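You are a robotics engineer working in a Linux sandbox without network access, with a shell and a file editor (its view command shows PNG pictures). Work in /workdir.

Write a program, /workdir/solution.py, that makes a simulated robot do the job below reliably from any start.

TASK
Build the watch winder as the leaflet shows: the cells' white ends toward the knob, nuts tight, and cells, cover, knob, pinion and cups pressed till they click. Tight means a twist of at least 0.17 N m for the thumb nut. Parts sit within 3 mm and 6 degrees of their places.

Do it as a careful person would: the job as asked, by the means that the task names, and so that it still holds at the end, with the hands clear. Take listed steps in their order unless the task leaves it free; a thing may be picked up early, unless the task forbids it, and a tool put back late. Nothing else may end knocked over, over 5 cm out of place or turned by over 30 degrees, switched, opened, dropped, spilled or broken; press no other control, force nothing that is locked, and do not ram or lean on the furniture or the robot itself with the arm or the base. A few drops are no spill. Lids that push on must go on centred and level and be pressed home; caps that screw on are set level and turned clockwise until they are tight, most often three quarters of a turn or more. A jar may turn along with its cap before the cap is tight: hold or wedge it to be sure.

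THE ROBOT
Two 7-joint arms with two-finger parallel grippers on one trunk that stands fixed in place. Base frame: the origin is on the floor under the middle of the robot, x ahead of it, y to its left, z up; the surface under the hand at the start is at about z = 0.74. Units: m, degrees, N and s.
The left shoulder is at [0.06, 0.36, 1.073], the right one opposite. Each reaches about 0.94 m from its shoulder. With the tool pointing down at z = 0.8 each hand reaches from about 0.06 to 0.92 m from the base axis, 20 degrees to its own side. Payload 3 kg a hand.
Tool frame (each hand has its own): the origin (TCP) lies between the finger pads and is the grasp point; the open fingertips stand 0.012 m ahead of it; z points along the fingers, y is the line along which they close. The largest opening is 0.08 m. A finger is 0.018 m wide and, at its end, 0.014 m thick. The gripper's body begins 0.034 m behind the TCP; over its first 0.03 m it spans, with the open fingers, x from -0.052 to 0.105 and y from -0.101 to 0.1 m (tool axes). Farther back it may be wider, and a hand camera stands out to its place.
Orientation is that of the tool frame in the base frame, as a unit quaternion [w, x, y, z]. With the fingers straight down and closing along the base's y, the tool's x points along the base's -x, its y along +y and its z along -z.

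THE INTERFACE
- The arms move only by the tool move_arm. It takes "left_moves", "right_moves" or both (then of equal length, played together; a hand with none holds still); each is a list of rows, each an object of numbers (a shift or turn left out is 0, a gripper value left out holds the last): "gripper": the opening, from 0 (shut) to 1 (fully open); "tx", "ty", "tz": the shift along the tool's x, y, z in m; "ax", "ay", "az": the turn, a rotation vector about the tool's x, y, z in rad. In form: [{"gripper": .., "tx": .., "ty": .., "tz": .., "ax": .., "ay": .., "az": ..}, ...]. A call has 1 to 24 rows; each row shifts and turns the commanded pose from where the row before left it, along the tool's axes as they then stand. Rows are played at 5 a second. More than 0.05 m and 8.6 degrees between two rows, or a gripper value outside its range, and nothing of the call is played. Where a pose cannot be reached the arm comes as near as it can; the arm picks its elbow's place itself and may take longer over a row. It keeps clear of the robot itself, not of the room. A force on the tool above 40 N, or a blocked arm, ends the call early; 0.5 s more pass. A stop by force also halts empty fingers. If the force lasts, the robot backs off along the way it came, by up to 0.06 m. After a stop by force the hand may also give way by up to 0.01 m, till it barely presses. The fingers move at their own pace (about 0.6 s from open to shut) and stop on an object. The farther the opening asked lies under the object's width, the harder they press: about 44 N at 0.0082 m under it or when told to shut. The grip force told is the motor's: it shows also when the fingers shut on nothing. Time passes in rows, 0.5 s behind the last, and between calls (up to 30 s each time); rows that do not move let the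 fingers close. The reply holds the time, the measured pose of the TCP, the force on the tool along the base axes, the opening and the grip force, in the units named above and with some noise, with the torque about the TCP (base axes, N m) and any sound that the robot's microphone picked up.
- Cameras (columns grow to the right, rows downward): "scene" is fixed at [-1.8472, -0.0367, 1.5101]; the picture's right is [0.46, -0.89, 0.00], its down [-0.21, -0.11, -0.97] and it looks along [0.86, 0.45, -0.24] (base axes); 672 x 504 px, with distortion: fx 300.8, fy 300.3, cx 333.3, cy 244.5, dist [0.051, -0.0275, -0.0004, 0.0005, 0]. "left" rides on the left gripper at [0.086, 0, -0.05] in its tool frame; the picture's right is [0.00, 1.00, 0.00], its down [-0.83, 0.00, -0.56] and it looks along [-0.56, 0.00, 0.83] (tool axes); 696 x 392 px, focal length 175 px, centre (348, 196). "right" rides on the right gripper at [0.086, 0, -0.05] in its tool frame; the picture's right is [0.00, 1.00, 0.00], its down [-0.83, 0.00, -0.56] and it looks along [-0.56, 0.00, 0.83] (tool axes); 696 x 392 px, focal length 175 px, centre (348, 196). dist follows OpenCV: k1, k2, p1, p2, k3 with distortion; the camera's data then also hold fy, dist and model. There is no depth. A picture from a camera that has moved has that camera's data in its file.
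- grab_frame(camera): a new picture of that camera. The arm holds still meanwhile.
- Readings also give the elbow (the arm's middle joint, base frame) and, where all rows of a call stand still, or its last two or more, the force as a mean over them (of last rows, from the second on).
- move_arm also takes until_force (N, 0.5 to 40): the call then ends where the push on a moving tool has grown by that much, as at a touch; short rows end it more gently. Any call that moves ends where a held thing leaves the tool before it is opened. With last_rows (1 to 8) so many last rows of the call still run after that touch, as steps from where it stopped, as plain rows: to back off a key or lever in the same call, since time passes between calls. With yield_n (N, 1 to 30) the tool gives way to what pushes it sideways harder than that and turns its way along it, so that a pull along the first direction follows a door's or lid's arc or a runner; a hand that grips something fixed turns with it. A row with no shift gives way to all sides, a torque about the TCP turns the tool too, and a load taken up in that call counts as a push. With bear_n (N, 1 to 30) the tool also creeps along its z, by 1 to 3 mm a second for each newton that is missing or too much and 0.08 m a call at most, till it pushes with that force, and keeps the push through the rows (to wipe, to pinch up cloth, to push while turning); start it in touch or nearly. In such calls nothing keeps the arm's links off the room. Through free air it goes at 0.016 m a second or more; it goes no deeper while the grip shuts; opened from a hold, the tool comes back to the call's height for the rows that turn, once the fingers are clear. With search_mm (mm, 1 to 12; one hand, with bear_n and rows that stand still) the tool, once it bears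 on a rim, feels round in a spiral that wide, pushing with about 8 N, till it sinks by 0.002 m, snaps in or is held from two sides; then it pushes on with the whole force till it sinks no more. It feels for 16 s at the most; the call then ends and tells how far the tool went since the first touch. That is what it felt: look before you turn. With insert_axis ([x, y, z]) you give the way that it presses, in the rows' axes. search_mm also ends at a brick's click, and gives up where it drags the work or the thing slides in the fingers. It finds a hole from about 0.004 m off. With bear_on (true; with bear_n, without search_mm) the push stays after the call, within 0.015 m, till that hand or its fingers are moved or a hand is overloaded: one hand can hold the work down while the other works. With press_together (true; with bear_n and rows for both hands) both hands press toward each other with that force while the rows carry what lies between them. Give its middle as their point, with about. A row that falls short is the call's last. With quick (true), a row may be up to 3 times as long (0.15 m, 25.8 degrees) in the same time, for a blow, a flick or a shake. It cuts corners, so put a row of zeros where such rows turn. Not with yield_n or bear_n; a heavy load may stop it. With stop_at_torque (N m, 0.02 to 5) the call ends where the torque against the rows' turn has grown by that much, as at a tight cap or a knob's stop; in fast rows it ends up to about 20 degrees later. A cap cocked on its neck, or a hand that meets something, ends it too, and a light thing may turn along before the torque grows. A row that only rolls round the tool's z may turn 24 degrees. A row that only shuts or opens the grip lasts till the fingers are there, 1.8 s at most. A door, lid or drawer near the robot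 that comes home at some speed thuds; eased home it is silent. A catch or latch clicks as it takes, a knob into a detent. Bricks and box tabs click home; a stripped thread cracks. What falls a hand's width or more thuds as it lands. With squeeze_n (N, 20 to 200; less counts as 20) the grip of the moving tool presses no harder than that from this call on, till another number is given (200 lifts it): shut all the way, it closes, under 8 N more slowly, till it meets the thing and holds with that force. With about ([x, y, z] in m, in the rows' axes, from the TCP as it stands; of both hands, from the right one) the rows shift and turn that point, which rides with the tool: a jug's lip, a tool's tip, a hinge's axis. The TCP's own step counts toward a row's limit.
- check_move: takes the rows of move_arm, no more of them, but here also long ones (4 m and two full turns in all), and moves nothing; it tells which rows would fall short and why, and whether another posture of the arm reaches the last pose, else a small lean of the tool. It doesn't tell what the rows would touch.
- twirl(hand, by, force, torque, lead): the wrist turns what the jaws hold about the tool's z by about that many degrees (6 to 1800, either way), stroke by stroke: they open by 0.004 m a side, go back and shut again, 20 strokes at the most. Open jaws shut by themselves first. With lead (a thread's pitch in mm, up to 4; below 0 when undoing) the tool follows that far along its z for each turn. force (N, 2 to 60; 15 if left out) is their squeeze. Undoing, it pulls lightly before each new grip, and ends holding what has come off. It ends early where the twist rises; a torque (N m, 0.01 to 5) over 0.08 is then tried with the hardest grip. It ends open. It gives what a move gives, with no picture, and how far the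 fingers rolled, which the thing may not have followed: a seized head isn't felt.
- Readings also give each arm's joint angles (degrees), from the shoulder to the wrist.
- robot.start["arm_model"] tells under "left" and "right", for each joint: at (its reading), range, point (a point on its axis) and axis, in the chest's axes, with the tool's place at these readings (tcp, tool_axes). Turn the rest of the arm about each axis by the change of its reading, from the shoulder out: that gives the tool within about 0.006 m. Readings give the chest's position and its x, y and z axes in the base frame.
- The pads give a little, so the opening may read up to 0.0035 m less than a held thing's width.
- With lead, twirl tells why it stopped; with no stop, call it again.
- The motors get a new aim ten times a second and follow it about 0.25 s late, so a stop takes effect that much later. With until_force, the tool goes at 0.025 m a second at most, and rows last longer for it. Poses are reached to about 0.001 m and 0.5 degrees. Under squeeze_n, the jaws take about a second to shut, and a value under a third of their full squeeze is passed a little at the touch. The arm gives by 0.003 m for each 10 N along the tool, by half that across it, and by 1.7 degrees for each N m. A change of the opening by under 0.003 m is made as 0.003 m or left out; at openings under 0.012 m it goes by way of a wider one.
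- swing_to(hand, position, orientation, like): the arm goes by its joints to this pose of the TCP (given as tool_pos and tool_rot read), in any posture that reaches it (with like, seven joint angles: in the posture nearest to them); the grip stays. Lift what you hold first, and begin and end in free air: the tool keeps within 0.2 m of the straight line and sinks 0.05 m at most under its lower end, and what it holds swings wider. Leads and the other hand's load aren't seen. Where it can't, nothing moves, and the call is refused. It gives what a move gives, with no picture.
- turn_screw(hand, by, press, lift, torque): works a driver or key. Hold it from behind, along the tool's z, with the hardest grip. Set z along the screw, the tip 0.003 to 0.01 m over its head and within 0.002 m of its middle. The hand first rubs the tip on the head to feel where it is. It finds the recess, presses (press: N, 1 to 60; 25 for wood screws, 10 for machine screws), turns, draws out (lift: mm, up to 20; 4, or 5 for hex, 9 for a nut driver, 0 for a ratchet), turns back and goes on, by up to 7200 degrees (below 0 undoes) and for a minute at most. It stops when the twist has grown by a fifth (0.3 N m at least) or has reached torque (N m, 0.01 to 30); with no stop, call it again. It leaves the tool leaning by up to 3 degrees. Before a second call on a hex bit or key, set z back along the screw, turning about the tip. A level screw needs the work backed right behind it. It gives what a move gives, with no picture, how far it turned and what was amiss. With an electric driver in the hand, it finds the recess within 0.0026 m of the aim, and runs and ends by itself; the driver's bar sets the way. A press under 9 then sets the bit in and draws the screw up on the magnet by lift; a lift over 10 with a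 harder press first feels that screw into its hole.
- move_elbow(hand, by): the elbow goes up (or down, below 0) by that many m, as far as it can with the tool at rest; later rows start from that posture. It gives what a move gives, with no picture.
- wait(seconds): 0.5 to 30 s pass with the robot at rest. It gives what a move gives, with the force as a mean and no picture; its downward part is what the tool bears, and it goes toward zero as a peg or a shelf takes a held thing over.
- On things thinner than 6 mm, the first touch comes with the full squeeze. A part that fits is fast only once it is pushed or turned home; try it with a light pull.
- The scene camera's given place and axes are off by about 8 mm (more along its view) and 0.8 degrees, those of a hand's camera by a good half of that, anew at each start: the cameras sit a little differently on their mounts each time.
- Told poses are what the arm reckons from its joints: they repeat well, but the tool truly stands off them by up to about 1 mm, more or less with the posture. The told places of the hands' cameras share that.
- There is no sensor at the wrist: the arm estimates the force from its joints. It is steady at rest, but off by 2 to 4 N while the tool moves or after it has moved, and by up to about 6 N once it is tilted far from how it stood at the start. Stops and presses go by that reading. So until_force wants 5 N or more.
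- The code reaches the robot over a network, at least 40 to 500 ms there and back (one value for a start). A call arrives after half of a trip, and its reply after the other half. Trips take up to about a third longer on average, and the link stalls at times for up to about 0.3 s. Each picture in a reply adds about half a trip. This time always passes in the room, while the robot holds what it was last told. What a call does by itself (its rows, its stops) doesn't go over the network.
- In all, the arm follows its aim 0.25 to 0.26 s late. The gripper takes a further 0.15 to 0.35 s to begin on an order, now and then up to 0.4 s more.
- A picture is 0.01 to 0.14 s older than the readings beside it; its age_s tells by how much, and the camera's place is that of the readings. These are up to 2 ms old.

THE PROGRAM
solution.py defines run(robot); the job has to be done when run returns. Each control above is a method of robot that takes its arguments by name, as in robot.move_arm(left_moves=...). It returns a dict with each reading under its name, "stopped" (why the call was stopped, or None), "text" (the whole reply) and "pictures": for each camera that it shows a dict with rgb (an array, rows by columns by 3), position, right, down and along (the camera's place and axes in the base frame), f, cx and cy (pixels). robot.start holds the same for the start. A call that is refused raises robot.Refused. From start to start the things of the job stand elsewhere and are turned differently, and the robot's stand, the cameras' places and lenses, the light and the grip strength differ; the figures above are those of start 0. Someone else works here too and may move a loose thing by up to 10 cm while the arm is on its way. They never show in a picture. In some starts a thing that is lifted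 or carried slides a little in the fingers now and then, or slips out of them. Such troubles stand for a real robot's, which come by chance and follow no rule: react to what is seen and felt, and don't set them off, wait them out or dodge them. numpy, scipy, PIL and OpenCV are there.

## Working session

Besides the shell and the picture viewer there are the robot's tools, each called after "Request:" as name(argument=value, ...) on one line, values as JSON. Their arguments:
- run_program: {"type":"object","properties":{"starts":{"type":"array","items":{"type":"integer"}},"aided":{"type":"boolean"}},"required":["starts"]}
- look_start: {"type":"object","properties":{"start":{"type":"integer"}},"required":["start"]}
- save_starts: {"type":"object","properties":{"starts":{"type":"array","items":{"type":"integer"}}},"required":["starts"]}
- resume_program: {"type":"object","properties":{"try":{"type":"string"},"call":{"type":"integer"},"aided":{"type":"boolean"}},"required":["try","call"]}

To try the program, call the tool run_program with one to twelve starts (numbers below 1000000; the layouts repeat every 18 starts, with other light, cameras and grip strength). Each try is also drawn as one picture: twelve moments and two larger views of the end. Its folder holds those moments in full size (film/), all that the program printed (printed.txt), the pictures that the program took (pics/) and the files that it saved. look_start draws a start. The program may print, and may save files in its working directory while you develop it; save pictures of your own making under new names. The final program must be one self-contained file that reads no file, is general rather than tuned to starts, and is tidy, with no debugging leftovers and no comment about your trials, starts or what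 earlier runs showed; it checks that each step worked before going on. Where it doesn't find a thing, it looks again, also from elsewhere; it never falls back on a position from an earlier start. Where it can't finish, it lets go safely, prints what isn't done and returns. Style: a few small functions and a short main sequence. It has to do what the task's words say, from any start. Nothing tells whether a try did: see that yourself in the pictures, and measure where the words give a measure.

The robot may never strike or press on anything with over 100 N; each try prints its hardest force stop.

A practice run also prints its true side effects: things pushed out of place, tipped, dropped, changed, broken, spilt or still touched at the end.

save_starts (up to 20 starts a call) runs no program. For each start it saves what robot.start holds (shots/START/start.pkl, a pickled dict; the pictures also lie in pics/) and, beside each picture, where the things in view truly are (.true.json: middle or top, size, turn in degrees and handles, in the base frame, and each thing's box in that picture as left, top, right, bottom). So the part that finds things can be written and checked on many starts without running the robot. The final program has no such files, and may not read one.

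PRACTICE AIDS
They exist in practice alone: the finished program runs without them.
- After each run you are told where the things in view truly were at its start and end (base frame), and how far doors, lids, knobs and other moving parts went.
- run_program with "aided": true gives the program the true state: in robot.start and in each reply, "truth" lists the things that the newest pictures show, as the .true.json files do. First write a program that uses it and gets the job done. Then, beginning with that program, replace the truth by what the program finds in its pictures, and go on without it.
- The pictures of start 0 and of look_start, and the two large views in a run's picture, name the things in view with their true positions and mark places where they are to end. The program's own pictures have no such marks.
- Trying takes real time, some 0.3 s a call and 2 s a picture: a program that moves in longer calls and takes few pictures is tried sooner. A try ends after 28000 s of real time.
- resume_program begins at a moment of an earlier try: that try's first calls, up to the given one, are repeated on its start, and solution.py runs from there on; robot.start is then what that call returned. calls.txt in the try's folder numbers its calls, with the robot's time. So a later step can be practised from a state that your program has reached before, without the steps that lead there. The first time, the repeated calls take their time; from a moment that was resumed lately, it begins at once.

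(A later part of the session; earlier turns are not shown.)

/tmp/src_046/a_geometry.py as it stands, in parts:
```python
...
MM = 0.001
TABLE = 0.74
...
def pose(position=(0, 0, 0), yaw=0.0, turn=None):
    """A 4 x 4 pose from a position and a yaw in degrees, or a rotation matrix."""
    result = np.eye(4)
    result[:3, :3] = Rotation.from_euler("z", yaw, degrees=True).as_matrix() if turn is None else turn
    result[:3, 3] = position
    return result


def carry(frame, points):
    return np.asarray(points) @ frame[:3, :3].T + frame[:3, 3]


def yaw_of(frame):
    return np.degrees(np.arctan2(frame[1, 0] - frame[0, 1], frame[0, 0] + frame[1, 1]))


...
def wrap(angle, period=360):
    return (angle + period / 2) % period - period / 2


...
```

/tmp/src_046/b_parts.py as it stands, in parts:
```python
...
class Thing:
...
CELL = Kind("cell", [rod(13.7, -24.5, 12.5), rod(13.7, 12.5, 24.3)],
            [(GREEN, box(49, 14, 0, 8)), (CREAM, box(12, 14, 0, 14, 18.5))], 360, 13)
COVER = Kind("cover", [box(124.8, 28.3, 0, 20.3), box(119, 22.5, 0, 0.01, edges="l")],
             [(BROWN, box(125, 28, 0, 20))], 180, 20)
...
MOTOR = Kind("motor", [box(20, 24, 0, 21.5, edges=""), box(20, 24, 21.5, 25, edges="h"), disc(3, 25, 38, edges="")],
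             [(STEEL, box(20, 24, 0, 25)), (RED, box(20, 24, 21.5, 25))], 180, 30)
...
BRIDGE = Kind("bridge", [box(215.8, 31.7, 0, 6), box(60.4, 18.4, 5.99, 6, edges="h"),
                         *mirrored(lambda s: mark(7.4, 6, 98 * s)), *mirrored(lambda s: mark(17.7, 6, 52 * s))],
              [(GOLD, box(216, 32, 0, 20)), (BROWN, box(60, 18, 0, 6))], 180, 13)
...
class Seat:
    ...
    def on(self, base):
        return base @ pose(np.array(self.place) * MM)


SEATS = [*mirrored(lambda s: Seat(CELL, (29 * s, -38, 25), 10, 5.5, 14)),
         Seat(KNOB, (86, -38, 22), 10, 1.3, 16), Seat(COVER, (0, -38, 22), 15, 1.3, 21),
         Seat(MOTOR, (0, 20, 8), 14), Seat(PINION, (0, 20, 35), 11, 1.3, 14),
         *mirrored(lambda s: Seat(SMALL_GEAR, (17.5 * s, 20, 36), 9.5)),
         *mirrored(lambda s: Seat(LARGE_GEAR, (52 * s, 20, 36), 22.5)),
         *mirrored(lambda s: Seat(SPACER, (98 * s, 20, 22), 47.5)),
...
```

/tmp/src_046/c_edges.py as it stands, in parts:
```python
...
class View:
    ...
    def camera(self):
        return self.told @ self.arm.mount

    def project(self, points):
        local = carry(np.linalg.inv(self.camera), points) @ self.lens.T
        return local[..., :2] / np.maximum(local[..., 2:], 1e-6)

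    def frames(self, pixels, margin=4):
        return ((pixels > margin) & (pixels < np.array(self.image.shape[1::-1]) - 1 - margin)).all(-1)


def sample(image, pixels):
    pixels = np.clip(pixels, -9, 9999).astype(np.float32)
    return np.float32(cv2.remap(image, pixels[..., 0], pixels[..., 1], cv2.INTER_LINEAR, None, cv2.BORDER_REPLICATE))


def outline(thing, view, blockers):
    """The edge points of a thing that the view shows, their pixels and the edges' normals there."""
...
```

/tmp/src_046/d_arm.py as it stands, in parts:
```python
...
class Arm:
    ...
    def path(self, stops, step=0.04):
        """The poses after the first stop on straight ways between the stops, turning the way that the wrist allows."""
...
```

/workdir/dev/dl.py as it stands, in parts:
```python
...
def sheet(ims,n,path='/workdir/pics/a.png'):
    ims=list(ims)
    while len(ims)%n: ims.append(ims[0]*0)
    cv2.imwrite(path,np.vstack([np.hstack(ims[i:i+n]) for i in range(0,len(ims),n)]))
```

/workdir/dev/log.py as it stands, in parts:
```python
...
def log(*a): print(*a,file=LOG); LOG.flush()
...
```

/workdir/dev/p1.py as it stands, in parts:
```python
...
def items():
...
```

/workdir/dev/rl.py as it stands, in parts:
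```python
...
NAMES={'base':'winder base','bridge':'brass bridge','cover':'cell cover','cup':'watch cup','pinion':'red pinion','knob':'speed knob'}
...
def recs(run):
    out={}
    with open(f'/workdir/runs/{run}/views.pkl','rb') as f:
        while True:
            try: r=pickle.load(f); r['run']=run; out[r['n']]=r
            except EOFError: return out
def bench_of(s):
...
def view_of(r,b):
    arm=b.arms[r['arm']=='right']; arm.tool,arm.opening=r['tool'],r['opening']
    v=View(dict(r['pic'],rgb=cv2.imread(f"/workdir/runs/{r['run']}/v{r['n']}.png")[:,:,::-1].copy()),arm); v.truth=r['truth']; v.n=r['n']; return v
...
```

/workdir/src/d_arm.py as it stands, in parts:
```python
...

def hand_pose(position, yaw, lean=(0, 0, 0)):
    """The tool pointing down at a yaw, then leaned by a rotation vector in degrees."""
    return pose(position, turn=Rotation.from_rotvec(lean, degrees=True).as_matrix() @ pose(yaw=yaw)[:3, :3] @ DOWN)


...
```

Request:
run_program(starts=[201,202,203,204,205,206,207,208,209,210,211,212], aided=true)

```text
start 201: the program ran to its end; ended at 1380 s after 890 calls; force stops 2, the hardest at 40 N; side effects: none; picture: runs/046_start201/film.png
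truly, at the start (base frame, m): winder base middle [0.578, -0.262, 0.775], turned -12.0 degrees; motor middle [0.318, -0.014, 0.759], turned 167.0 degrees; small gear middle [0.552, -0.088, 0.747], turned 140.0 degrees; large gear middle [0.516, 0.031, 0.756], turned -19.0 degrees; spacer middle [0.452, 0.047, 0.754], turned 54.0 degrees; small gear middle [0.465, 0.233, 0.747], turned 145.0 degrees; large gear middle [0.391, 0.174, 0.756], turned 19.0 degrees; spacer middle [0.582, 0.187, 0.754], turned -32.0 degrees; brass bridge middle [0.373, -0.18, 0.757], turned -86.0 degrees; gold watch middle [0.521, -0.576, 0.758], turned 38.0 degrees; silver watch middle [0.762, -0.459, 0.758], turned 16.0 degrees; cell middle [0.735, 0.112, 0.747], turned 111.0 degrees; cell middle [0.468, -0.143, 0.747], turned 171.0 degrees; cell cover middle [0.382, 0.331, 0.75], turned 138.0 degrees; red pinion middle [0.59, 0.12, 0.747], turned -83.0 degrees; thumb nut middle [0.523, -0.37, 0.747], turned 168.0 degrees
truly, at the end (base frame, m): winder base middle [0.577, -0.262, 0.775], turned -12.0 degrees; motor middle [0.581, -0.243, 0.767], turned -12.0 degrees; small gear middle [0.599, -0.247, 0.783], turned 53.0 degrees; large gear middle [0.632, -0.254, 0.792], turned -121.0 degrees; spacer middle [0.677, -0.263, 0.776], turned -49.0 degrees; small gear middle [0.564, -0.239, 0.783], turned 28.0 degrees; large gear middle [0.53, -0.232, 0.792], turned -98.0 degrees; spacer middle [0.486, -0.223, 0.776], turned -135.0 degrees; brass bridge middle [0.582, -0.243, 0.794], turned 168.0 degrees; gold watch middle [0.53, -0.233, 0.83], turned -12.0 degrees; silver watch middle [0.632, -0.254, 0.83], turned -13.0 degrees; cell middle [0.541, -0.294, 0.772], turned -12.0 degrees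; cell cover middle [0.569, -0.3, 0.773], turned -12.0 degrees; thumb nut middle [0.485, -0.223, 0.803], turned 92.0 degrees; watch cup middle [0.632, -0.254, 0.813], turned 153.0 degrees; thumb nut middle [0.677, -0.263, 0.803], turned 70.0 degrees
The watch winder is built.

start 202: the program ran to its end; ended at 1420 s after 959 calls; force stops 0; side effects: none; picture: runs/046_start202/film.png
truly, at the start (base frame, m): winder base middle [0.724, -0.105, 0.775], turned -163.0 degrees; motor middle [0.7, 0.18, 0.759], turned 71.0 degrees; small gear middle [0.693, 0.017, 0.747], turned -67.0 degrees; large gear middle [0.591, 0.374, 0.756], turned -88.0 degrees; spacer middle [0.783, 0.133, 0.754], turned 71.0 degrees; small gear middle [0.724, 0.347, 0.747], turned -160.0 degrees; large gear middle [0.498, 0.249, 0.756], turned 73.0 degrees; spacer middle [0.837, 0.042, 0.754], turned -107.0 degrees; brass bridge middle [0.54, -0.099, 0.757], turned -97.0 degrees; gold watch middle [0.512, -0.421, 0.758], turned 178.0 degrees; silver watch middle [0.785, -0.345, 0.758], turned 159.0 degrees; cell middle [0.656, 0.229, 0.747], turned -157.0 degrees; cell middle [0.485, 0.144, 0.747], turned -116.0 degrees; cell cover middle [0.592, 0.228, 0.75], turned -85.0 degrees; red pinion middle [0.615, 0.124, 0.747], turned 62.0 degrees; thumb nut middle [0.872, -0.296, 0.747], turned -128.0 degrees
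truly, at the end (base frame, m): winder base middle [0.714, -0.146, 0.775], turned 177.0 degrees; motor middle [0.713, -0.165, 0.767], turned -3.0 degrees; small gear middle [0.695, -0.165, 0.783], turned -146.0 degrees; large gear middle [0.764, -0.168, 0.792], turned 155.0 degrees; spacer middle [0.615, -0.16, 0.776], turned 130.0 degrees; large gear middle [0.661, -0.163, 0.792], turned -40.0 degrees; spacer middle [0.81, -0.171, 0.776], turned -126.0 degrees; brass bridge middle [0.712, -0.166, 0.794], turned 177.0 degrees; gold watch middle [0.764, -0.169, 0.83], turned 177.0 degrees; silver watch middle [0.661, -0.163, 0.83], turned 176.0 degrees; cell cover middle [0.716, -0.108, 0.773], turned 177.0 degrees; red pinion middle [0.713, -0.165, 0.782], turned -25.0 degrees; thumb nut middle [0.811, -0.171, 0.803], turned -165.0 degrees; watch cup middle [0.661, -0.163, 0.813], turned -126.0 degrees; thumb nut middle [0.615, -0.16, 0.803], turned 82.0 degrees; watch cup middle [0.764, -0.168, 0.813], turned -10.0 degrees
The watch winder is built.

start 203: the program ran to its end; ended at 1517 s after 915 calls; force stops 0; side effects: none; picture: runs/046_start203/film.png
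truly, at the start (base frame, m): winder base middle [0.647, -0.077, 0.775], turned -88.0 degrees; motor middle [0.638, 0.248, 0.759], turned 71.0 degrees; small gear middle [0.776, 0.329, 0.747], turned -106.0 degrees; large gear middle [0.852, 0.325, 0.756], turned 80.0 degrees; spacer middle [0.712, 0.189, 0.754], turned -54.0 degrees; small gear middle [0.694, 0.335, 0.747], turned -126.0 degrees; large gear middle [0.562, 0.42, 0.756], turned -94.0 degrees; spacer middle [0.482, 0.121, 0.754], turned 20.0 degrees; brass bridge middle [0.492, -0.032, 0.757], turned -90.0 degrees; gold watch middle [0.755, -0.515, 0.758], turned -32.0 degrees; silver watch middle [0.785, -0.408, 0.758], turned -35.0 degrees; cell middle [0.769, 0.075, 0.747], turned -45.0 degrees; cell middle [0.807, -0.149, 0.747], turned 47.0 degrees; cell cover middle [0.532, 0.295, 0.75], turned -112.0 degrees; red pinion middle [0.775, -0.068, 0.747], turned 105.0 degrees; thumb nut middle [0.635, -0.307, 0.747], turned -63.0 degrees
truly, at the end (base frame, m): winder base middle [0.644, -0.077, 0.775], turned -88.0 degrees; motor middle [0.664, -0.076, 0.767], turned 92.0 degrees; small gear middle [0.663, -0.058, 0.783], turned -152.0 degrees; large gear middle [0.662, -0.024, 0.792], turned 1.0 degrees; spacer middle [0.66, 0.022, 0.776], turned -75.0 degrees; small gear middle [0.665, -0.094, 0.783], turned -160.0 degrees; large gear middle [0.666, -0.127, 0.792], turned -123.0 degrees; spacer middle [0.668, -0.173, 0.776], turned 20.0 degrees; brass bridge middle [0.664, -0.076, 0.794], turned -88.0 degrees; gold watch middle [0.661, -0.025, 0.83], turned -87.0 degrees; silver watch middle [0.665, -0.128, 0.83], turned -88.0 degrees; cell cover middle [0.606, -0.078, 0.773], turned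 -88.0 degrees; red pinion middle [0.664, -0.076, 0.782], turned 138.0 degrees; thumb nut middle [0.668, -0.174, 0.803], turned -29.0 degrees; watch cup middle [0.662, -0.024, 0.813], turned -132.0 degrees; thumb nut middle [0.66, 0.022, 0.803], turned -38.0 degrees
Attempt 1: the fingers did not close on the large gear.
The watch winder is built.

start 204: the program ran to its end; ended at 2233 s after 1310 calls; force stops 0; side effects: none; picture: runs/046_start204/film.png
truly, at the start (base frame, m): winder base middle [0.677, -0.019, 0.775], turned -89.0 degrees; motor middle [0.49, -0.18, 0.759], turned 2.0 degrees; small gear middle [0.822, 0.022, 0.747], turned 164.0 degrees; large gear middle [0.783, -0.041, 0.756], turned -2.0 degrees; spacer middle [0.812, 0.277, 0.754], turned 6.0 degrees; small gear middle [0.498, 0.274, 0.747], turned -96.0 degrees; large gear middle [0.665, 0.284, 0.756], turned 58.0 degrees; spacer middle [0.585, 0.162, 0.754], turned -145.0 degrees; brass bridge middle [0.531, -0.016, 0.757], turned -87.0 degrees; gold watch middle [0.722, -0.247, 0.758], turned 170.0 degrees; silver watch middle [0.83, -0.291, 0.758], turned 132.0 degrees; cell middle [0.651, 0.445, 0.747], turned 35.0 degrees; cell middle [0.529, 0.402, 0.747], turned 51.0 degrees; cell cover middle [0.772, 0.183, 0.75], turned -112.0 degrees; red pinion middle [0.797, 0.089, 0.747], turned -67.0 degrees; thumb nut middle [0.588, -0.385, 0.747], turned -112.0 degrees
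truly, at the end (base frame, m): winder base middle [0.677, -0.02, 0.775], turned -89.0 degrees; motor middle [0.697, -0.019, 0.767], turned 91.0 degrees; large gear middle [0.696, 0.033, 0.792], turned -16.0 degrees; spacer middle [0.695, 0.079, 0.776], turned -39.0 degrees; large gear middle [0.699, -0.071, 0.792], turned 19.0 degrees; spacer middle [0.699, -0.117, 0.776], turned -140.0 degrees; brass bridge middle [0.698, -0.02, 0.794], turned -89.0 degrees; gold watch middle [0.697, 0.032, 0.83], turned -89.0 degrees; silver watch middle [0.698, -0.071, 0.83], turned -89.0 degrees; cell cover middle [0.639, -0.02, 0.773], turned -89.0 degrees; thumb nut middle [0.699, -0.117, 0.803], turned -83.0 degrees; watch cup middle [0.696, 0.033, 0.813], turned -154.0 degrees; thumb nut middle [0.695, 0.079, 0.803], turned -20.0 degrees; watch cup middle [0.699, -0.071, 0.813], turned -58.0 degrees; speed knob middle [0.641, -0.106, 0.77], turned -175.0 degrees
Attempt 1: the small gear slipped out of the fingers.
Attempt 1: the fingers did not close on the thumb nut.
Attempt 2: the thumb nut slipped out of the fingers.
Attempt 1: the cup slipped out of the fingers.
The watch winder is built.

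start 205: the program ran to its end; ended at 1807 s after 998 calls; force stops 0; side effects: none; picture: runs/046_start205/film.png
truly, at the start (base frame, m): winder base middle [0.783, 0.021, 0.775], turned -17.0 degrees; motor middle [0.726, 0.281, 0.759], turned -29.0 degrees; small gear middle [0.545, 0.117, 0.747], turned -156.0 degrees; large gear middle [0.552, 0.262, 0.756], turned 46.0 degrees; spacer middle [0.68, 0.276, 0.754], turned 95.0 degrees; small gear middle [0.624, 0.253, 0.747], turned 15.0 degrees; large gear middle [0.703, 0.155, 0.756], turned 44.0 degrees; spacer middle [0.728, 0.221, 0.754], turned -11.0 degrees; brass bridge middle [0.614, -0.073, 0.757], turned -89.0 degrees; gold watch middle [0.711, -0.188, 0.758], turned 140.0 degrees; silver watch middle [0.694, -0.323, 0.758], turned -39.0 degrees; cell middle [0.894, 0.395, 0.747], turned 177.0 degrees; cell middle [0.542, 0.049, 0.747], turned 171.0 degrees; cell cover middle [0.598, 0.397, 0.75], turned -81.0 degrees; red pinion middle [0.527, 0.202, 0.747], turned -78.0 degrees; thumb nut middle [0.565, -0.511, 0.747], turned -157.0 degrees
truly, at the end (base frame, m): winder base middle [0.725, 0.017, 0.775], turned -67.0 degrees; motor middle [0.743, 0.025, 0.767], turned -67.0 degrees; small gear middle [0.736, 0.042, 0.783], turned -133.0 degrees; large gear middle [0.723, 0.073, 0.792], turned 40.0 degrees; spacer middle [0.705, 0.116, 0.776], turned 89.0 degrees; small gear middle [0.75, 0.009, 0.783], turned 7.0 degrees; large gear middle [0.763, -0.023, 0.792], turned 66.0 degrees; spacer middle [0.781, -0.065, 0.776], turned 11.0 degrees; brass bridge middle [0.744, 0.025, 0.794], turned -67.0 degrees; gold watch middle [0.724, 0.073, 0.83], turned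 -67.0 degrees; silver watch middle [0.762, -0.023, 0.83], turned -67.0 degrees; cell cover middle [0.69, 0.003, 0.773], turned -67.0 degrees; red pinion middle [0.743, 0.025, 0.782], turned -84.0 degrees; thumb nut middle [0.781, -0.065, 0.803], turned -99.0 degrees; watch cup middle [0.723, 0.073, 0.813], turned 5.0 degrees; thumb nut middle [0.705, 0.115, 0.803], turned 158.0 degrees
Attempt 1: the thumb nut slipped out of the fingers.
The watch winder is built.

start 206: the program ran to its end; ended at 1568 s after 955 calls; force stops 1, the hardest at 40 N; side effects: none; picture: runs/046_start206/film.png
truly, at the start (base frame, m): winder base middle [0.567, -0.13, 0.775], turned -95.0 degrees; small gear middle [0.73, 0.408, 0.747], turned 84.0 degrees; large gear middle [0.576, 0.092, 0.756], turned 43.0 degrees; spacer middle [0.527, 0.158, 0.754], turned 14.0 degrees; small gear middle [0.595, 0.277, 0.747], turned -152.0 degrees; large gear middle [0.52, 0.264, 0.756], turned 98.0 degrees; spacer middle [0.519, 0.195, 0.754], turned 131.0 degrees; brass bridge middle [0.444, -0.1, 0.757], turned -95.0 degrees; gold watch middle [0.704, -0.083, 0.758], turned -138.0 degrees; silver watch middle [0.537, -0.323, 0.758], turned -53.0 degrees; cell middle [0.673, 0.103, 0.747], turned 39.0 degrees; cell middle [0.692, 0.04, 0.747], turned 13.0 degrees; cell cover middle [0.455, 0.295, 0.75], turned -90.0 degrees; red pinion middle [0.626, 0.15, 0.747], turned -20.0 degrees; thumb nut middle [0.386, 0.023, 0.747], turned -164.0 degrees; watch cup middle [0.495, -0.427, 0.754], turned 113.0 degrees
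truly, at the end (base frame, m): winder base middle [0.564, -0.132, 0.775], turned -96.0 degrees; motor middle [0.584, -0.133, 0.767], turned -96.0 degrees; large gear middle [0.579, -0.185, 0.792], turned 50.0 degrees; spacer middle [0.575, -0.231, 0.776], turned 10.0 degrees; large gear middle [0.589, -0.082, 0.792], turned 62.0 degrees; brass bridge middle [0.584, -0.133, 0.794], turned -95.0 degrees; gold watch middle [0.589, -0.082, 0.83], turned -95.0 degrees; silver watch middle [0.578, -0.186, 0.83], turned -95.0 degrees; cell cover middle [0.526, -0.128, 0.773], turned -96.0 degrees; thumb nut middle [0.575, -0.231, 0.803], turned 173.0 degrees; watch cup middle [0.589, -0.082, 0.813], turned 168.0 degrees; watch cup middle [0.579, -0.185, 0.813], turned -50.0 degrees; speed knob middle [0.518, -0.214, 0.77], turned 160.0 degrees
Attempt 1: the thumb nut slipped out of the fingers.
The watch winder is built.

start 207: the program ran to its end; ended at 1187 s after 814 calls; force stops 0; side effects: none; picture: runs/046_start207/film.png
truly, at the start (base frame, m): winder base middle [0.625, -0.181, 0.775], turned -102.0 degrees; motor middle [0.525, 0.182, 0.759], turned -46.0 degrees; small gear middle [0.341, 0.071, 0.747], turned -110.0 degrees; large gear middle [0.592, 0.149, 0.756], turned -114.0 degrees; spacer middle [0.564, 0.024, 0.754], turned -140.0 degrees; small gear middle [0.598, -0.028, 0.747], turned -153.0 degrees; large gear middle [0.665, 0.059, 0.756], turned -41.0 degrees; spacer middle [0.583, 0.277, 0.754], turned -2.0 degrees; brass bridge middle [0.362, -0.108, 0.757], turned -91.0 degrees; gold watch middle [0.457, -0.49, 0.758], turned 11.0 degrees; silver watch middle [0.556, -0.461, 0.758], turned -127.0 degrees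; cell middle [0.729, 0.209, 0.747], turned -44.0 degrees; cell middle [0.449, 0.093, 0.747], turned 98.0 degrees; cell cover middle [0.391, 0.256, 0.75], turned -132.0 degrees; red pinion middle [0.501, -0.079, 0.747], turned -16.0 degrees; thumb nut middle [0.346, -0.524, 0.747], turned 179.0 degrees
truly, at the end (base frame, m): winder base middle [0.615, -0.181, 0.775], turned -92.0 degrees; motor middle [0.635, -0.181, 0.767], turned -92.0 degrees; small gear middle [0.634, -0.199, 0.783], turned -127.0 degrees; large gear middle [0.637, -0.129, 0.792], turned -117.0 degrees; spacer middle [0.63, -0.279, 0.776], turned -128.0 degrees; large gear middle [0.632, -0.234, 0.792], turned 16.0 degrees; spacer middle [0.639, -0.084, 0.776], turned -36.0 degrees; brass bridge middle [0.634, -0.181, 0.794], turned -92.0 degrees; gold watch middle [0.637, -0.129, 0.83], turned -92.0 degrees; silver watch middle [0.632, -0.233, 0.83], turned -92.0 degrees; cell cover middle [0.577, -0.179, 0.773], turned -92.0 degrees; red pinion middle [0.635, -0.181, 0.782], turned -4.0 degrees; thumb nut middle [0.638, -0.083, 0.803], turned -127.0 degrees; watch cup middle [0.637, -0.129, 0.813], turned -129.0 degrees; thumb nut middle [0.631, -0.279, 0.803], turned 146.0 degrees; watch cup middle [0.632, -0.234, 0.813], turned -23.0 degrees
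The watch winder is built.

start 208: the program ran to its end; ended at 1606 s after 902 calls; force stops 0; side effects: none; picture: runs/046_start208/film.png
truly, at the start (base frame, m): winder base middle [0.525, -0.13, 0.775], turned -90.0 degrees; motor middle [0.44, 0.158, 0.759], turned -88.0 degrees; small gear middle [0.679, 0.021, 0.747], turned 136.0 degrees; large gear middle [0.359, 0.24, 0.756], turned -139.0 degrees; small gear middle [0.436, 0.236, 0.747], turned 153.0 degrees; large gear middle [0.563, 0.089, 0.756], turned 127.0 degrees; spacer middle [0.687, -0.107, 0.754], turned 174.0 degrees; brass bridge middle [0.357, -0.199, 0.757], turned -102.0 degrees; gold watch middle [0.544, -0.446, 0.758], turned 170.0 degrees; silver watch middle [0.548, -0.311, 0.758], turned -26.0 degrees; cell middle [0.519, 0.236, 0.747], turned -172.0 degrees; cell middle [0.486, 0.074, 0.747], turned 102.0 degrees; cell cover middle [0.632, 0.282, 0.75], turned 18.0 degrees; red pinion middle [0.413, 0.003, 0.747], turned -63.0 degrees; thumb nut middle [0.433, -0.099, 0.747], turned 167.0 degrees; watch cup middle [0.664, -0.381, 0.754], turned 113.0 degrees
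truly, at the end (base frame, m): winder base middle [0.524, -0.131, 0.775], turned -90.0 degrees; motor middle [0.544, -0.13, 0.767], turned -91.0 degrees; small gear middle [0.544, -0.113, 0.782], turned 73.0 degrees; large gear middle [0.544, -0.079, 0.792], turned -162.0 degrees; small gear middle [0.544, -0.149, 0.783], turned 112.0 degrees; large gear middle [0.543, -0.183, 0.792], turned 125.0 degrees; spacer middle [0.543, -0.229, 0.776], turned -134.0 degrees; brass bridge middle [0.544, -0.131, 0.794], turned -90.0 degrees; gold watch middle [0.544, -0.078, 0.83], turned -91.0 degrees; silver watch middle [0.542, -0.183, 0.83], turned -91.0 degrees; cell cover middle [0.486, -0.13, 0.773], turned -90.0 degrees; red pinion middle [0.544, -0.13, 0.782], turned -64.0 degrees; thumb nut middle [0.543, -0.229, 0.803], turned -150.0 degrees; watch cup middle [0.543, -0.183, 0.813], turned 158.0 degrees; thumb nut middle [0.544, -0.033, 0.803], turned -122.0 degrees; watch cup middle [0.544, -0.079, 0.813], turned -21.0 degrees
Attempt 1: the cover slipped out of the fingers.
The watch winder is built.

start 209: the program ran to its end; ended at 1425 s after 848 calls; force stops 0; side effects: none; picture: runs/046_start209/film.png
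truly, at the start (base frame, m): winder base middle [0.632, -0.061, 0.775], turned -83.0 degrees; motor middle [0.694, 0.097, 0.759], turned -108.0 degrees; small gear middle [0.505, 0.017, 0.747], turned -132.0 degrees; large gear middle [0.372, 0.189, 0.756], turned 99.0 degrees; spacer middle [0.511, 0.337, 0.754], turned -23.0 degrees; small gear middle [0.533, 0.179, 0.747], turned 24.0 degrees; large gear middle [0.469, 0.281, 0.756], turned 98.0 degrees; spacer middle [0.399, 0.262, 0.754], turned 174.0 degrees; brass bridge middle [0.416, -0.102, 0.757], turned -68.0 degrees; gold watch middle [0.523, -0.372, 0.758], turned -49.0 degrees; silver watch middle [0.632, -0.337, 0.758], turned -143.0 degrees; cell middle [0.685, 0.159, 0.747], turned -4.0 degrees; cell middle [0.531, -0.121, 0.747], turned 73.0 degrees; cell cover middle [0.635, 0.34, 0.75], turned 65.0 degrees; red pinion middle [0.583, 0.166, 0.747], turned 126.0 degrees; watch cup middle [0.691, -0.239, 0.754], turned 3.0 degrees
truly, at the end (base frame, m): winder base middle [0.63, -0.061, 0.775], turned -82.0 degrees; motor middle [0.65, -0.059, 0.767], turned -82.0 degrees; small gear middle [0.652, -0.076, 0.783], turned -125.0 degrees; large gear middle [0.642, -0.007, 0.792], turned 98.0 degrees; spacer middle [0.636, 0.038, 0.776], turned -61.0 degrees; small gear middle [0.647, -0.041, 0.783], turned -1.0 degrees; large gear middle [0.656, -0.11, 0.792], turned 63.0 degrees; spacer middle [0.663, -0.156, 0.776], turned 167.0 degrees; brass bridge middle [0.65, -0.059, 0.794], turned -82.0 degrees; gold watch middle [0.641, -0.008, 0.83], turned -82.0 degrees; silver watch middle [0.656, -0.11, 0.83], turned -83.0 degrees; cell cover middle [0.592, -0.067, 0.773], turned 98.0 degrees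; red pinion middle [0.65, -0.059, 0.782], turned 106.0 degrees; thumb nut middle [0.663, -0.156, 0.803], turned -107.0 degrees; watch cup middle [0.642, -0.007, 0.813], turned -34.0 degrees; thumb nut middle [0.636, 0.038, 0.803], turned 138.0 degrees
The watch winder is built.

start 210: the program ran to its end; ended at 1987 s after 1167 calls; force stops 0; side effects: none; picture: runs/046_start210/film.png
truly, at the start (base frame, m): winder base middle [0.664, -0.072, 0.775], turned 95.0 degrees; motor middle [0.827, -0.029, 0.759], turned 68.0 degrees; small gear middle [0.552, 0.035, 0.747], turned -84.0 degrees; large gear middle [0.852, 0.223, 0.756], turned -151.0 degrees; spacer middle [0.6, 0.351, 0.754], turned 81.0 degrees; small gear middle [0.72, 0.26, 0.747], turned -26.0 degrees; large gear middle [0.796, 0.406, 0.756], turned -58.0 degrees; spacer middle [0.641, 0.44, 0.754], turned -98.0 degrees; brass bridge middle [0.495, -0.095, 0.757], turned -89.0 degrees; gold watch middle [0.488, -0.256, 0.758], turned -92.0 degrees; silver watch middle [0.692, -0.318, 0.758], turned -136.0 degrees; cell middle [0.642, 0.156, 0.747], turned 91.0 degrees; cell middle [0.705, 0.207, 0.747], turned 175.0 degrees; cell cover middle [0.579, 0.287, 0.75], turned -25.0 degrees; red pinion middle [0.49, 0.093, 0.747], turned 21.0 degrees; thumb nut middle [0.792, -0.416, 0.747], turned 140.0 degrees
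truly, at the end (base frame, m): winder base middle [0.663, -0.07, 0.775], turned 95.0 degrees; motor middle [0.643, -0.072, 0.767], turned 95.0 degrees; large gear middle [0.648, -0.124, 0.792], turned -148.0 degrees; spacer middle [0.634, 0.025, 0.776], turned 43.0 degrees; large gear middle [0.638, -0.021, 0.792], turned -83.0 degrees; spacer middle [0.653, -0.17, 0.776], turned 80.0 degrees; brass bridge middle [0.643, -0.072, 0.794], turned -84.0 degrees; gold watch middle [0.648, -0.124, 0.83], turned 95.0 degrees; silver watch middle [0.637, -0.02, 0.83], turned 95.0 degrees; cell cover middle [0.701, -0.067, 0.773], turned 95.0 degrees; thumb nut middle [0.652, -0.17, 0.803], turned 171.0 degrees; watch cup middle [0.638, -0.021, 0.813], turned 33.0 degrees; thumb nut middle [0.634, 0.025, 0.803], turned 165.0 degrees; watch cup middle [0.648, -0.124, 0.813], turned -128.0 degrees
Attempt 1: the cover slipped out of the fingers.
Attempt 1: the spacer slipped out of the fingers.
Attempt 1: the gold watch slipped out of the fingers.
The watch winder is built.

start 211: the program ran to its end; ended at 1439 s after 952 calls; force stops 0; side effects: none; picture: runs/046_start211/film.png
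truly, at the start (base frame, m): winder base middle [0.761, 0.02, 0.775], turned -33.0 degrees; motor middle [0.822, -0.131, 0.759], turned 77.0 degrees; small gear middle [0.737, 0.351, 0.747], turned -116.0 degrees; large gear middle [0.765, 0.25, 0.756], turned -41.0 degrees; spacer middle [0.807, 0.173, 0.754], turned 85.0 degrees; small gear middle [0.67, 0.432, 0.747], turned 112.0 degrees; large gear middle [0.885, 0.385, 0.756], turned -111.0 degrees; spacer middle [0.856, 0.224, 0.754], turned 45.0 degrees; brass bridge middle [0.585, -0.019, 0.757], turned -88.0 degrees; gold watch middle [0.786, -0.282, 0.758], turned 130.0 degrees; silver watch middle [0.892, -0.198, 0.758], turned 99.0 degrees; cell middle [0.549, 0.329, 0.747], turned -70.0 degrees; cell middle [0.677, 0.233, 0.747], turned -121.0 degrees; cell cover middle [0.789, 0.496, 0.75], turned 27.0 degrees; red pinion middle [0.529, 0.211, 0.747], turned 158.0 degrees; thumb nut middle [0.615, -0.157, 0.747], turned -73.0 degrees
truly, at the end (base frame, m): winder base middle [0.713, 0.016, 0.775], turned -60.0 degrees; motor middle [0.73, 0.026, 0.767], turned 120.0 degrees; small gear middle [0.721, 0.042, 0.783], turned -130.0 degrees; large gear middle [0.756, -0.019, 0.792], turned -24.0 degrees; spacer middle [0.779, -0.059, 0.776], turned 115.0 degrees; small gear middle [0.739, 0.011, 0.783], turned 97.0 degrees; large gear middle [0.704, 0.071, 0.792], turned -133.0 degrees; spacer middle [0.681, 0.111, 0.776], turned 75.0 degrees; brass bridge middle [0.73, 0.026, 0.794], turned -60.0 degrees; gold watch middle [0.704, 0.07, 0.83], turned -61.0 degrees; silver watch middle [0.756, -0.019, 0.83], turned -60.0 degrees; cell cover middle [0.68, -0.003, 0.773], turned -60.0 degrees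; red pinion middle [0.73, 0.026, 0.782], turned 160.0 degrees; thumb nut middle [0.779, -0.059, 0.803], turned -33.0 degrees; watch cup middle [0.704, 0.071, 0.813], turned 121.0 degrees; thumb nut middle [0.681, 0.111, 0.803], turned 27.0 degrees
The watch winder is built.

start 212: the program ran to its end; ended at 1437 s after 965 calls; force stops 0; side effects: none; picture: runs/046_start212/film.png
truly, at the start (base frame, m): winder base middle [0.71, 0.005, 0.775], turned -88.0 degrees; motor middle [0.607, 0.374, 0.759], turned 110.0 degrees; small gear middle [0.666, 0.502, 0.747], turned 20.0 degrees; large gear middle [0.83, 0.179, 0.756], turned 76.0 degrees; spacer middle [0.748, 0.285, 0.754], turned 83.0 degrees; small gear middle [0.814, 0.123, 0.747], turned -162.0 degrees; large gear middle [0.881, 0.052, 0.756], turned 146.0 degrees; spacer middle [0.578, 0.479, 0.754], turned 63.0 degrees; brass bridge middle [0.577, 0.044, 0.757], turned -101.0 degrees; gold watch middle [0.883, -0.165, 0.758], turned 174.0 degrees; silver watch middle [0.783, -0.214, 0.758], turned -50.0 degrees; cell middle [0.894, 0.306, 0.747], turned -121.0 degrees; cell middle [0.543, 0.354, 0.747], turned 17.0 degrees; cell cover middle [0.706, 0.374, 0.75], turned 158.0 degrees; red pinion middle [0.82, 0.31, 0.747], turned 71.0 degrees; thumb nut middle [0.734, -0.319, 0.747], turned 5.0 degrees
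truly, at the end (base frame, m): winder base middle [0.71, 0.005, 0.775], turned -88.0 degrees; motor middle [0.729, 0.006, 0.767], turned 92.0 degrees; small gear middle [0.73, -0.012, 0.783], turned -37.0 degrees; large gear middle [0.728, 0.057, 0.792], turned 78.0 degrees; spacer middle [0.734, -0.093, 0.776], turned 85.0 degrees; large gear middle [0.731, -0.047, 0.792], turned -2.0 degrees; spacer middle [0.726, 0.103, 0.776], turned 5.0 degrees; brass bridge middle [0.73, 0.006, 0.794], turned -88.0 degrees; gold watch middle [0.728, 0.057, 0.83], turned -88.0 degrees; silver watch middle [0.731, -0.047, 0.83], turned -88.0 degrees; cell cover middle [0.672, 0.003, 0.773], turned 92.0 degrees; red pinion middle [0.729, 0.006, 0.782], turned 28.0 degrees; thumb nut middle [0.726, 0.103, 0.803], turned 15.0 degrees; watch cup middle [0.728, 0.057, 0.813], turned 2.0 degrees; thumb nut middle [0.733, -0.092, 0.803], turned -86.0 degrees; watch cup middle [0.731, -0.047, 0.813], turned -35.0 degrees
The watch winder is built.
```

```bash
cd /workdir; grep -l leant runs/046*/log.txt; grep -h -B6 "fit: the fingers did not close" runs/046*/log.txt | cut -c1-150 | grep -E "!fit|squeeze_n': 20\}"; grep -hE "INSPECT|there|did not close" runs/046_start20[34]/log.txt | grep -B1 -A2 "fit: the fingers did not close" | cut -c1-170; cd dev; cat > fin.py <<'E'
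from rl import *
import collections
W=collections.defaultdict(list)
for d in sorted(glob.glob(f'/workdir/runs/{sys.argv[1]}_*')):
    R=recs(os.path.basename(d)); last={}
    for n,r in R.items():
        b=[t for t in r['truth'] if t['name']=='winder base']
        if not b: continue
        B=pose((*b[0]['centre'][:2],TABLE),b[0]['yaw'])
        for i,s in enumerate(SEATS[:r['state']['done']+(n==max(R))]):
            h=s.on(B); c=[t for t in r['truth'] if t['name']==NAMES.get(s.kind.name,s.kind.name) and np.linalg.norm(t['centre'][:2]-h[:2,3])<.015]
            if c: t=c[0]; last[i]=(np.linalg.norm(t['centre'][:2]-h[:2,3])*1000,abs(t['foot_top_z'][0]-h[2,3])*1000,abs(wrap(t['yaw']-b[0]['yaw'],s.kind.period)) if s.kind.period else 0,t['tilt']*(s.kind is not CELL))
    for i,v in last.items(): W[SEATS[i].kind.name].append(v)
for k,v in W.items(): print(k,len(v),'max xy,z,yaw,tilt',np.max(v,0).round(1))
E
OMP_NUM_THREADS=1 python3 fin.py 046
```

```text
    #381 614.8 l 1{'squeeze_n': 20} [851.  324.  763.5] yaw -135.0 lean 10.1 j [12, 68, -13, 60, 6, 47, -131] F [0, -1, 0] w 0.0 g 14.6 
  !fit: the fingers did not close on the large gear
    #686 1103.4 r 1{'squeeze_n': 20} [ 830.  -136.4  755. ] yaw 149.8 lean 10.0 j [8, 73, 19, 52, -31, 53, -119] F [-2, 0, 0] w 0.0 g 23.4 
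  !fit: the fingers did not close on the thumb nut
  !relocate: the fingers did not close on the large gear
  !fit: the fingers did not close on the large gear
 INSPECT 418 429 large gear [851.7 323.7] -> large gear [771.5 289.3 741.1   0.4   0.1 -81.3] true [ 0.4  0.5 -1.1] h 32 dyaw 0 tilt 0
  there True large gear [772.  289.8 741.1   0.4   0.1 -81.3] agree 0.81 true [ 0.8 -0.1 -1.1] h 32 dyaw 0 tilt 0
--
  !relocate: the fingers did not close on the thumb nut
  !fit: the fingers did not close on the thumb nut
 INSPECT 724 736 thumb nut [ 829.7 -136.6] -> thumb nut [880.7 -59.  740.2  -0.6   0.2  52.3] true [-0.5  0.6 -0.2] h 13 dyaw 0 tilt 0
  there True thumb nut [880.4 -59.1 740.2  -0.6   0.2  52.3] agree 0.85 true [-0.2  0.4 -0.2] h 13 dyaw 0 tilt 0
cell 24 max xy,z,yaw,tilt [1.2 3.  1.  0. ]
knob 9 max xy,z,yaw,tilt [1.4 0.  0.  0. ]
cover 12 max xy,z,yaw,tilt [1. 0. 0. 0.]
motor 12 max xy,z,yaw,tilt [1.1 0.  1.  0. ]
pinion 12 max xy,z,yaw,tilt [1.1 0.  0.  0. ]
small gear 24 max xy,z,yaw,tilt [1.9 0.  0.  0. ]
large gear 24 max xy,z,yaw,tilt [1.3 0.  0.  0. ]
spacer 24 max xy,z,yaw,tilt [1.7 0.  0.  0. ]
bridge 12 max xy,z,yaw,tilt [1.2 0.  1.  0. ]
thumb nut 21 max xy,z,yaw,tilt [1.5 0.  0.  0. ]
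cup 18 max xy,z,yaw,tilt [1.3 0.  0.  0. ]
gold watch 12 max xy,z,yaw,tilt [2. 0. 1. 0.]
silver watch 12 max xy,z,yaw,tilt [2. 0. 1. 0.]
```

```bash
cd /workdir/dev; cat > sym.py <<'E'
from rl import *
import collections
Z=collections.Counter()
for d in sorted(glob.glob('/workdir/runs/046_*')):
    for r in recs(os.path.basename(d)).values():
        if r['state']['done']>=2:
            for t in r['truth']:
                if t['name']=='cell': Z[(t['centre'][2],tuple(t['foot_top_z']))]+=1
print(Z)
run='046_start207'; R=recs(run); ims=[]
for name,K in (('motor',MOTOR),('cell cover',COVER),('brass bridge',BRIDGE)):
    best={}
    for n,r in R.items():
        t=[t for t in r['truth'] if t['name']==name]
        if not t: continue
        t=t[0]; P=pose((*t['centre'][:2],t['foot_top_z'][0]),t['yaw']); e=carry(np.linalg.inv(P),r['pic']['position'])
        q=int(round(np.degrees(np.arctan2(e[1],e[0]))/90))%4
        b=bench_of(r['state']); v=view_of(r,b); T=Thing(K,P)
        if not v.frames(v.project(carry(P,K.corners))).all() or r['state']['done']>[s.kind for s in SEATS].index(K): continue
        sc=len(outline(T,v,[])[0])*np.hypot(*e[:2])/np.linalg.norm(e)**3
        if sc>best.get(q,(0,))[0]: best[q]=(sc,v,P)
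    for q in range(4):
        if q not in best: ims.append(np.zeros((300,300,3),np.uint8)); continue
        _,v,P=best[q]; uv=v.project(carry(P,K.corners)); c=(uv.min(0)+uv.max(0))/2; k=300/(np.ptp(uv,0).max()+8)
        ims.append(cv2.warpAffine(v.image[...,::-1].copy(),np.array([[k,0,150-k*c[0]],[0,k,150-k*c[1]]]),(300,300),flags=cv2.INTER_CUBIC))
sheet(ims,4)
E
OMP_NUM_THREADS=1 python3 sym.py
```

```text
Counter({(0.772, (0.765, 0.779)): 606, (0.772, (0.762, 0.782)): 303, (0.772, (0.764, 0.78)): 190, (0.773, (0.764, 0.781)): 80, (0.772, (0.763, 0.781)): 49, (0.772, (0.765, 0.78)): 43, (0.772, (0.764, 0.781)): 35, (0.773, (0.765, 0.782)): 10})
```

View /workdir/pics/a.png

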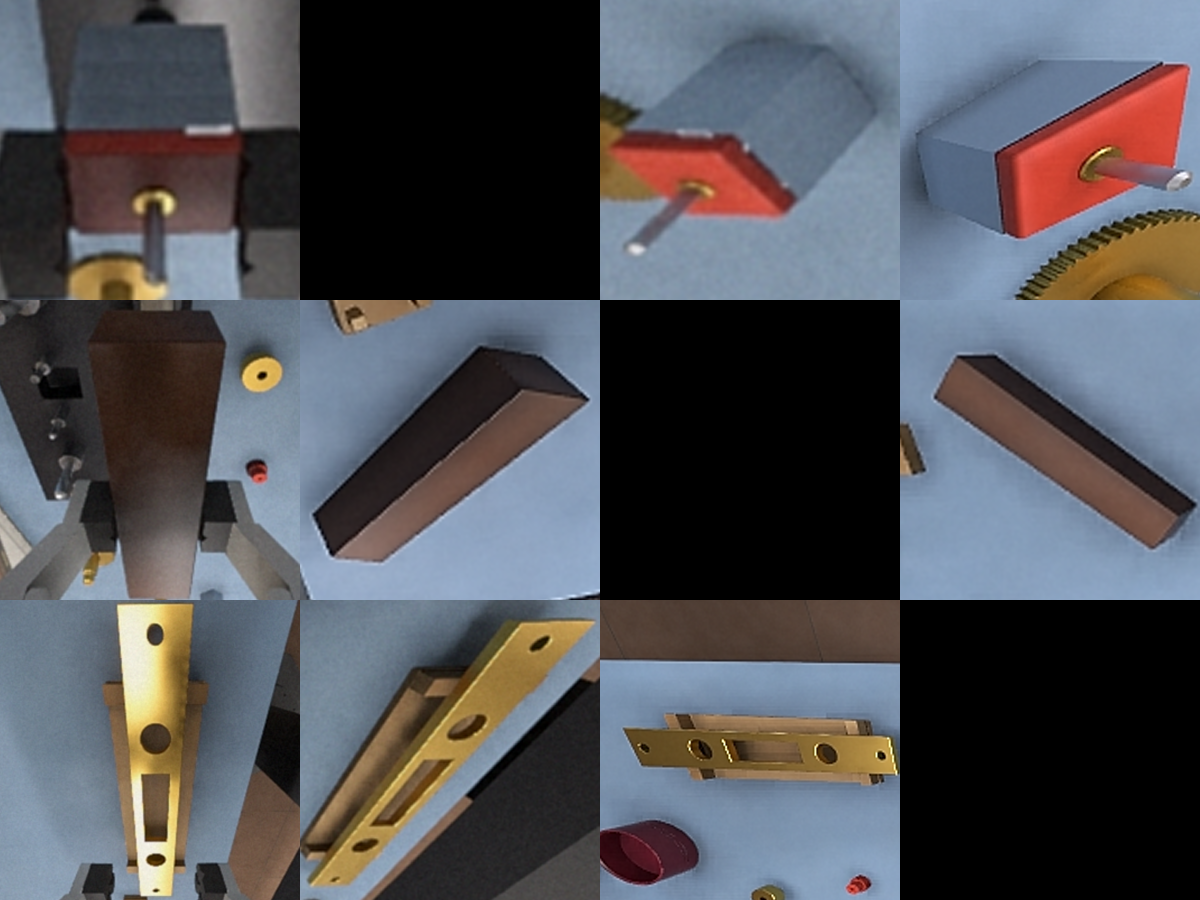

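View /workdir/pics/l02.png

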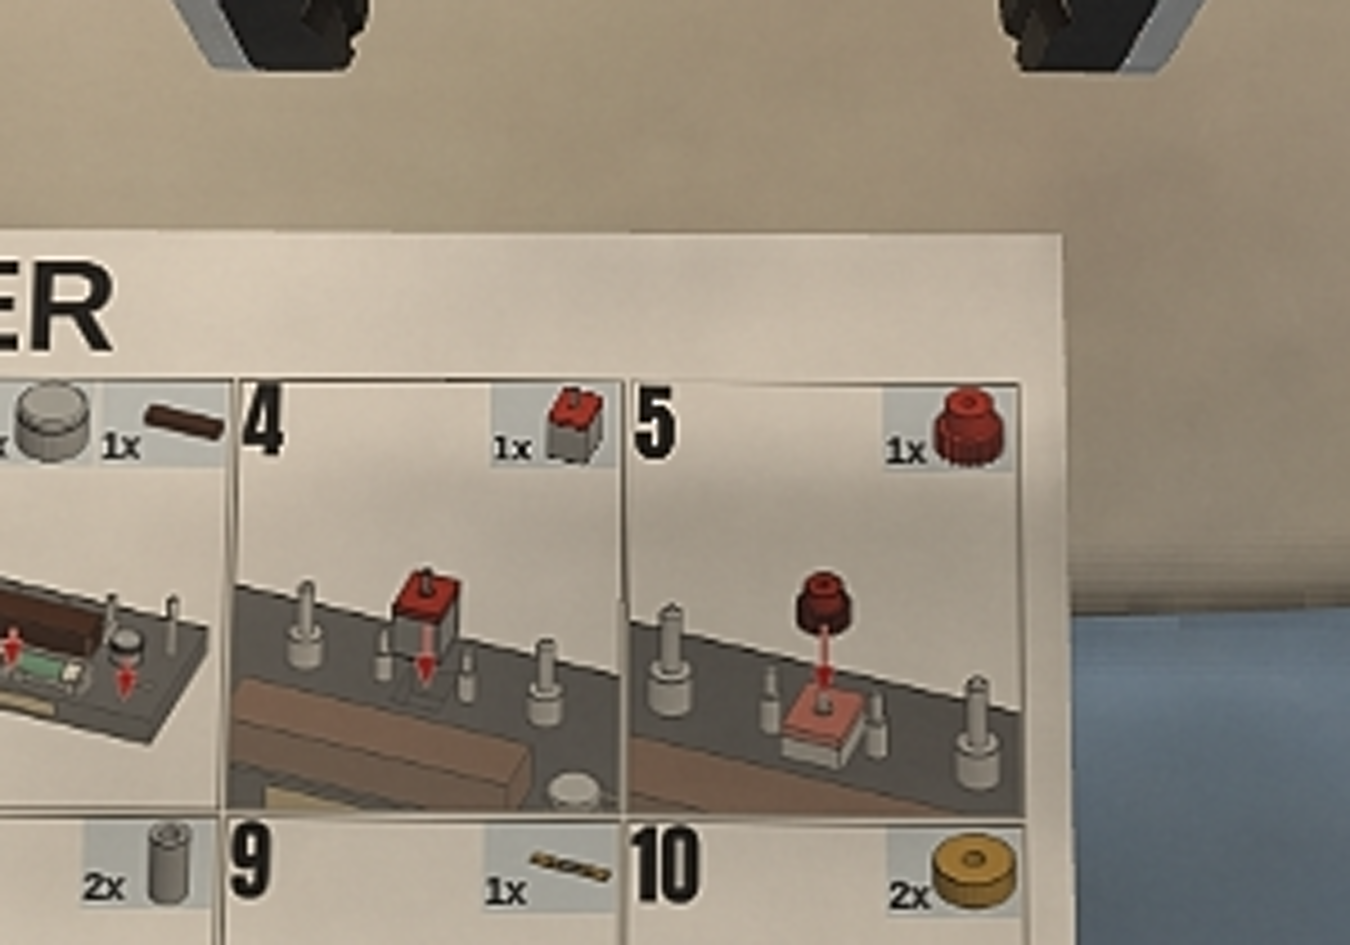

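```bash
cd /workdir/dev; cat > tab0.py <<'E'
from rl import *
import re
out=[]
for d in sorted(glob.glob('/workdir/runs/03[2-9]_*')+glob.glob('/workdir/runs/04[0-6]_*')):
    run=os.path.basename(d)
    if not os.path.exists(d+'/log.txt'): continue
    last=None;ns=[]
    for l in open(d+'/log.txt'):
        m=re.match(r'\s+#(\d+) look',l)
        if m: last=int(m[1])
        m=re.match(r'\s+there True motor \[([^\]]*)\]',l)
        if m: ns.append((last,np.array(m[1].split(),float)))
    if not ns: continue
    R=recs(run)
    for k,p in ns:
        t=[t for t in R[k]['truth'] if t['name']=='motor']
        if not t: continue
        P=pose(p[:3]/1000,turn=Rotation.from_euler('xyz',p[3:],degrees=True).as_matrix())
        if abs(wrap(t[0]['yaw']-p[5]))>90: P=P@pose(yaw=180)
        out.append((R[k],P,wrap(t[0]['yaw']-yaw_of(P))))
pickle.dump(out,open('/tmp/tab.pkl','wb')); print(len(out),max(abs(o[2]) for o in out))
ims=[];narrow=0
for r,P,_ in out:
    v=view_of(r,bench_of(r['state'])); e=carry(np.linalg.inv(P),v.camera[:3,3])
    if abs(e[0])<abs(e[1]): narrow+=1; continue
    y,z=np.meshgrid(np.arange(-15,15,0.25),np.arange(30,10,-0.25))
    ims.append(np.uint8(sample(v.image,v.project(carry(P,np.stack([0*y+10*np.sign(e[0]),y,z],2)*MM))))[...,::-1])
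print(len(ims),narrow); sheet(ims[:140],10)
E
OMP_NUM_THREADS=1 python3 tab0.py
```

```text
190 78.2
151 39
```

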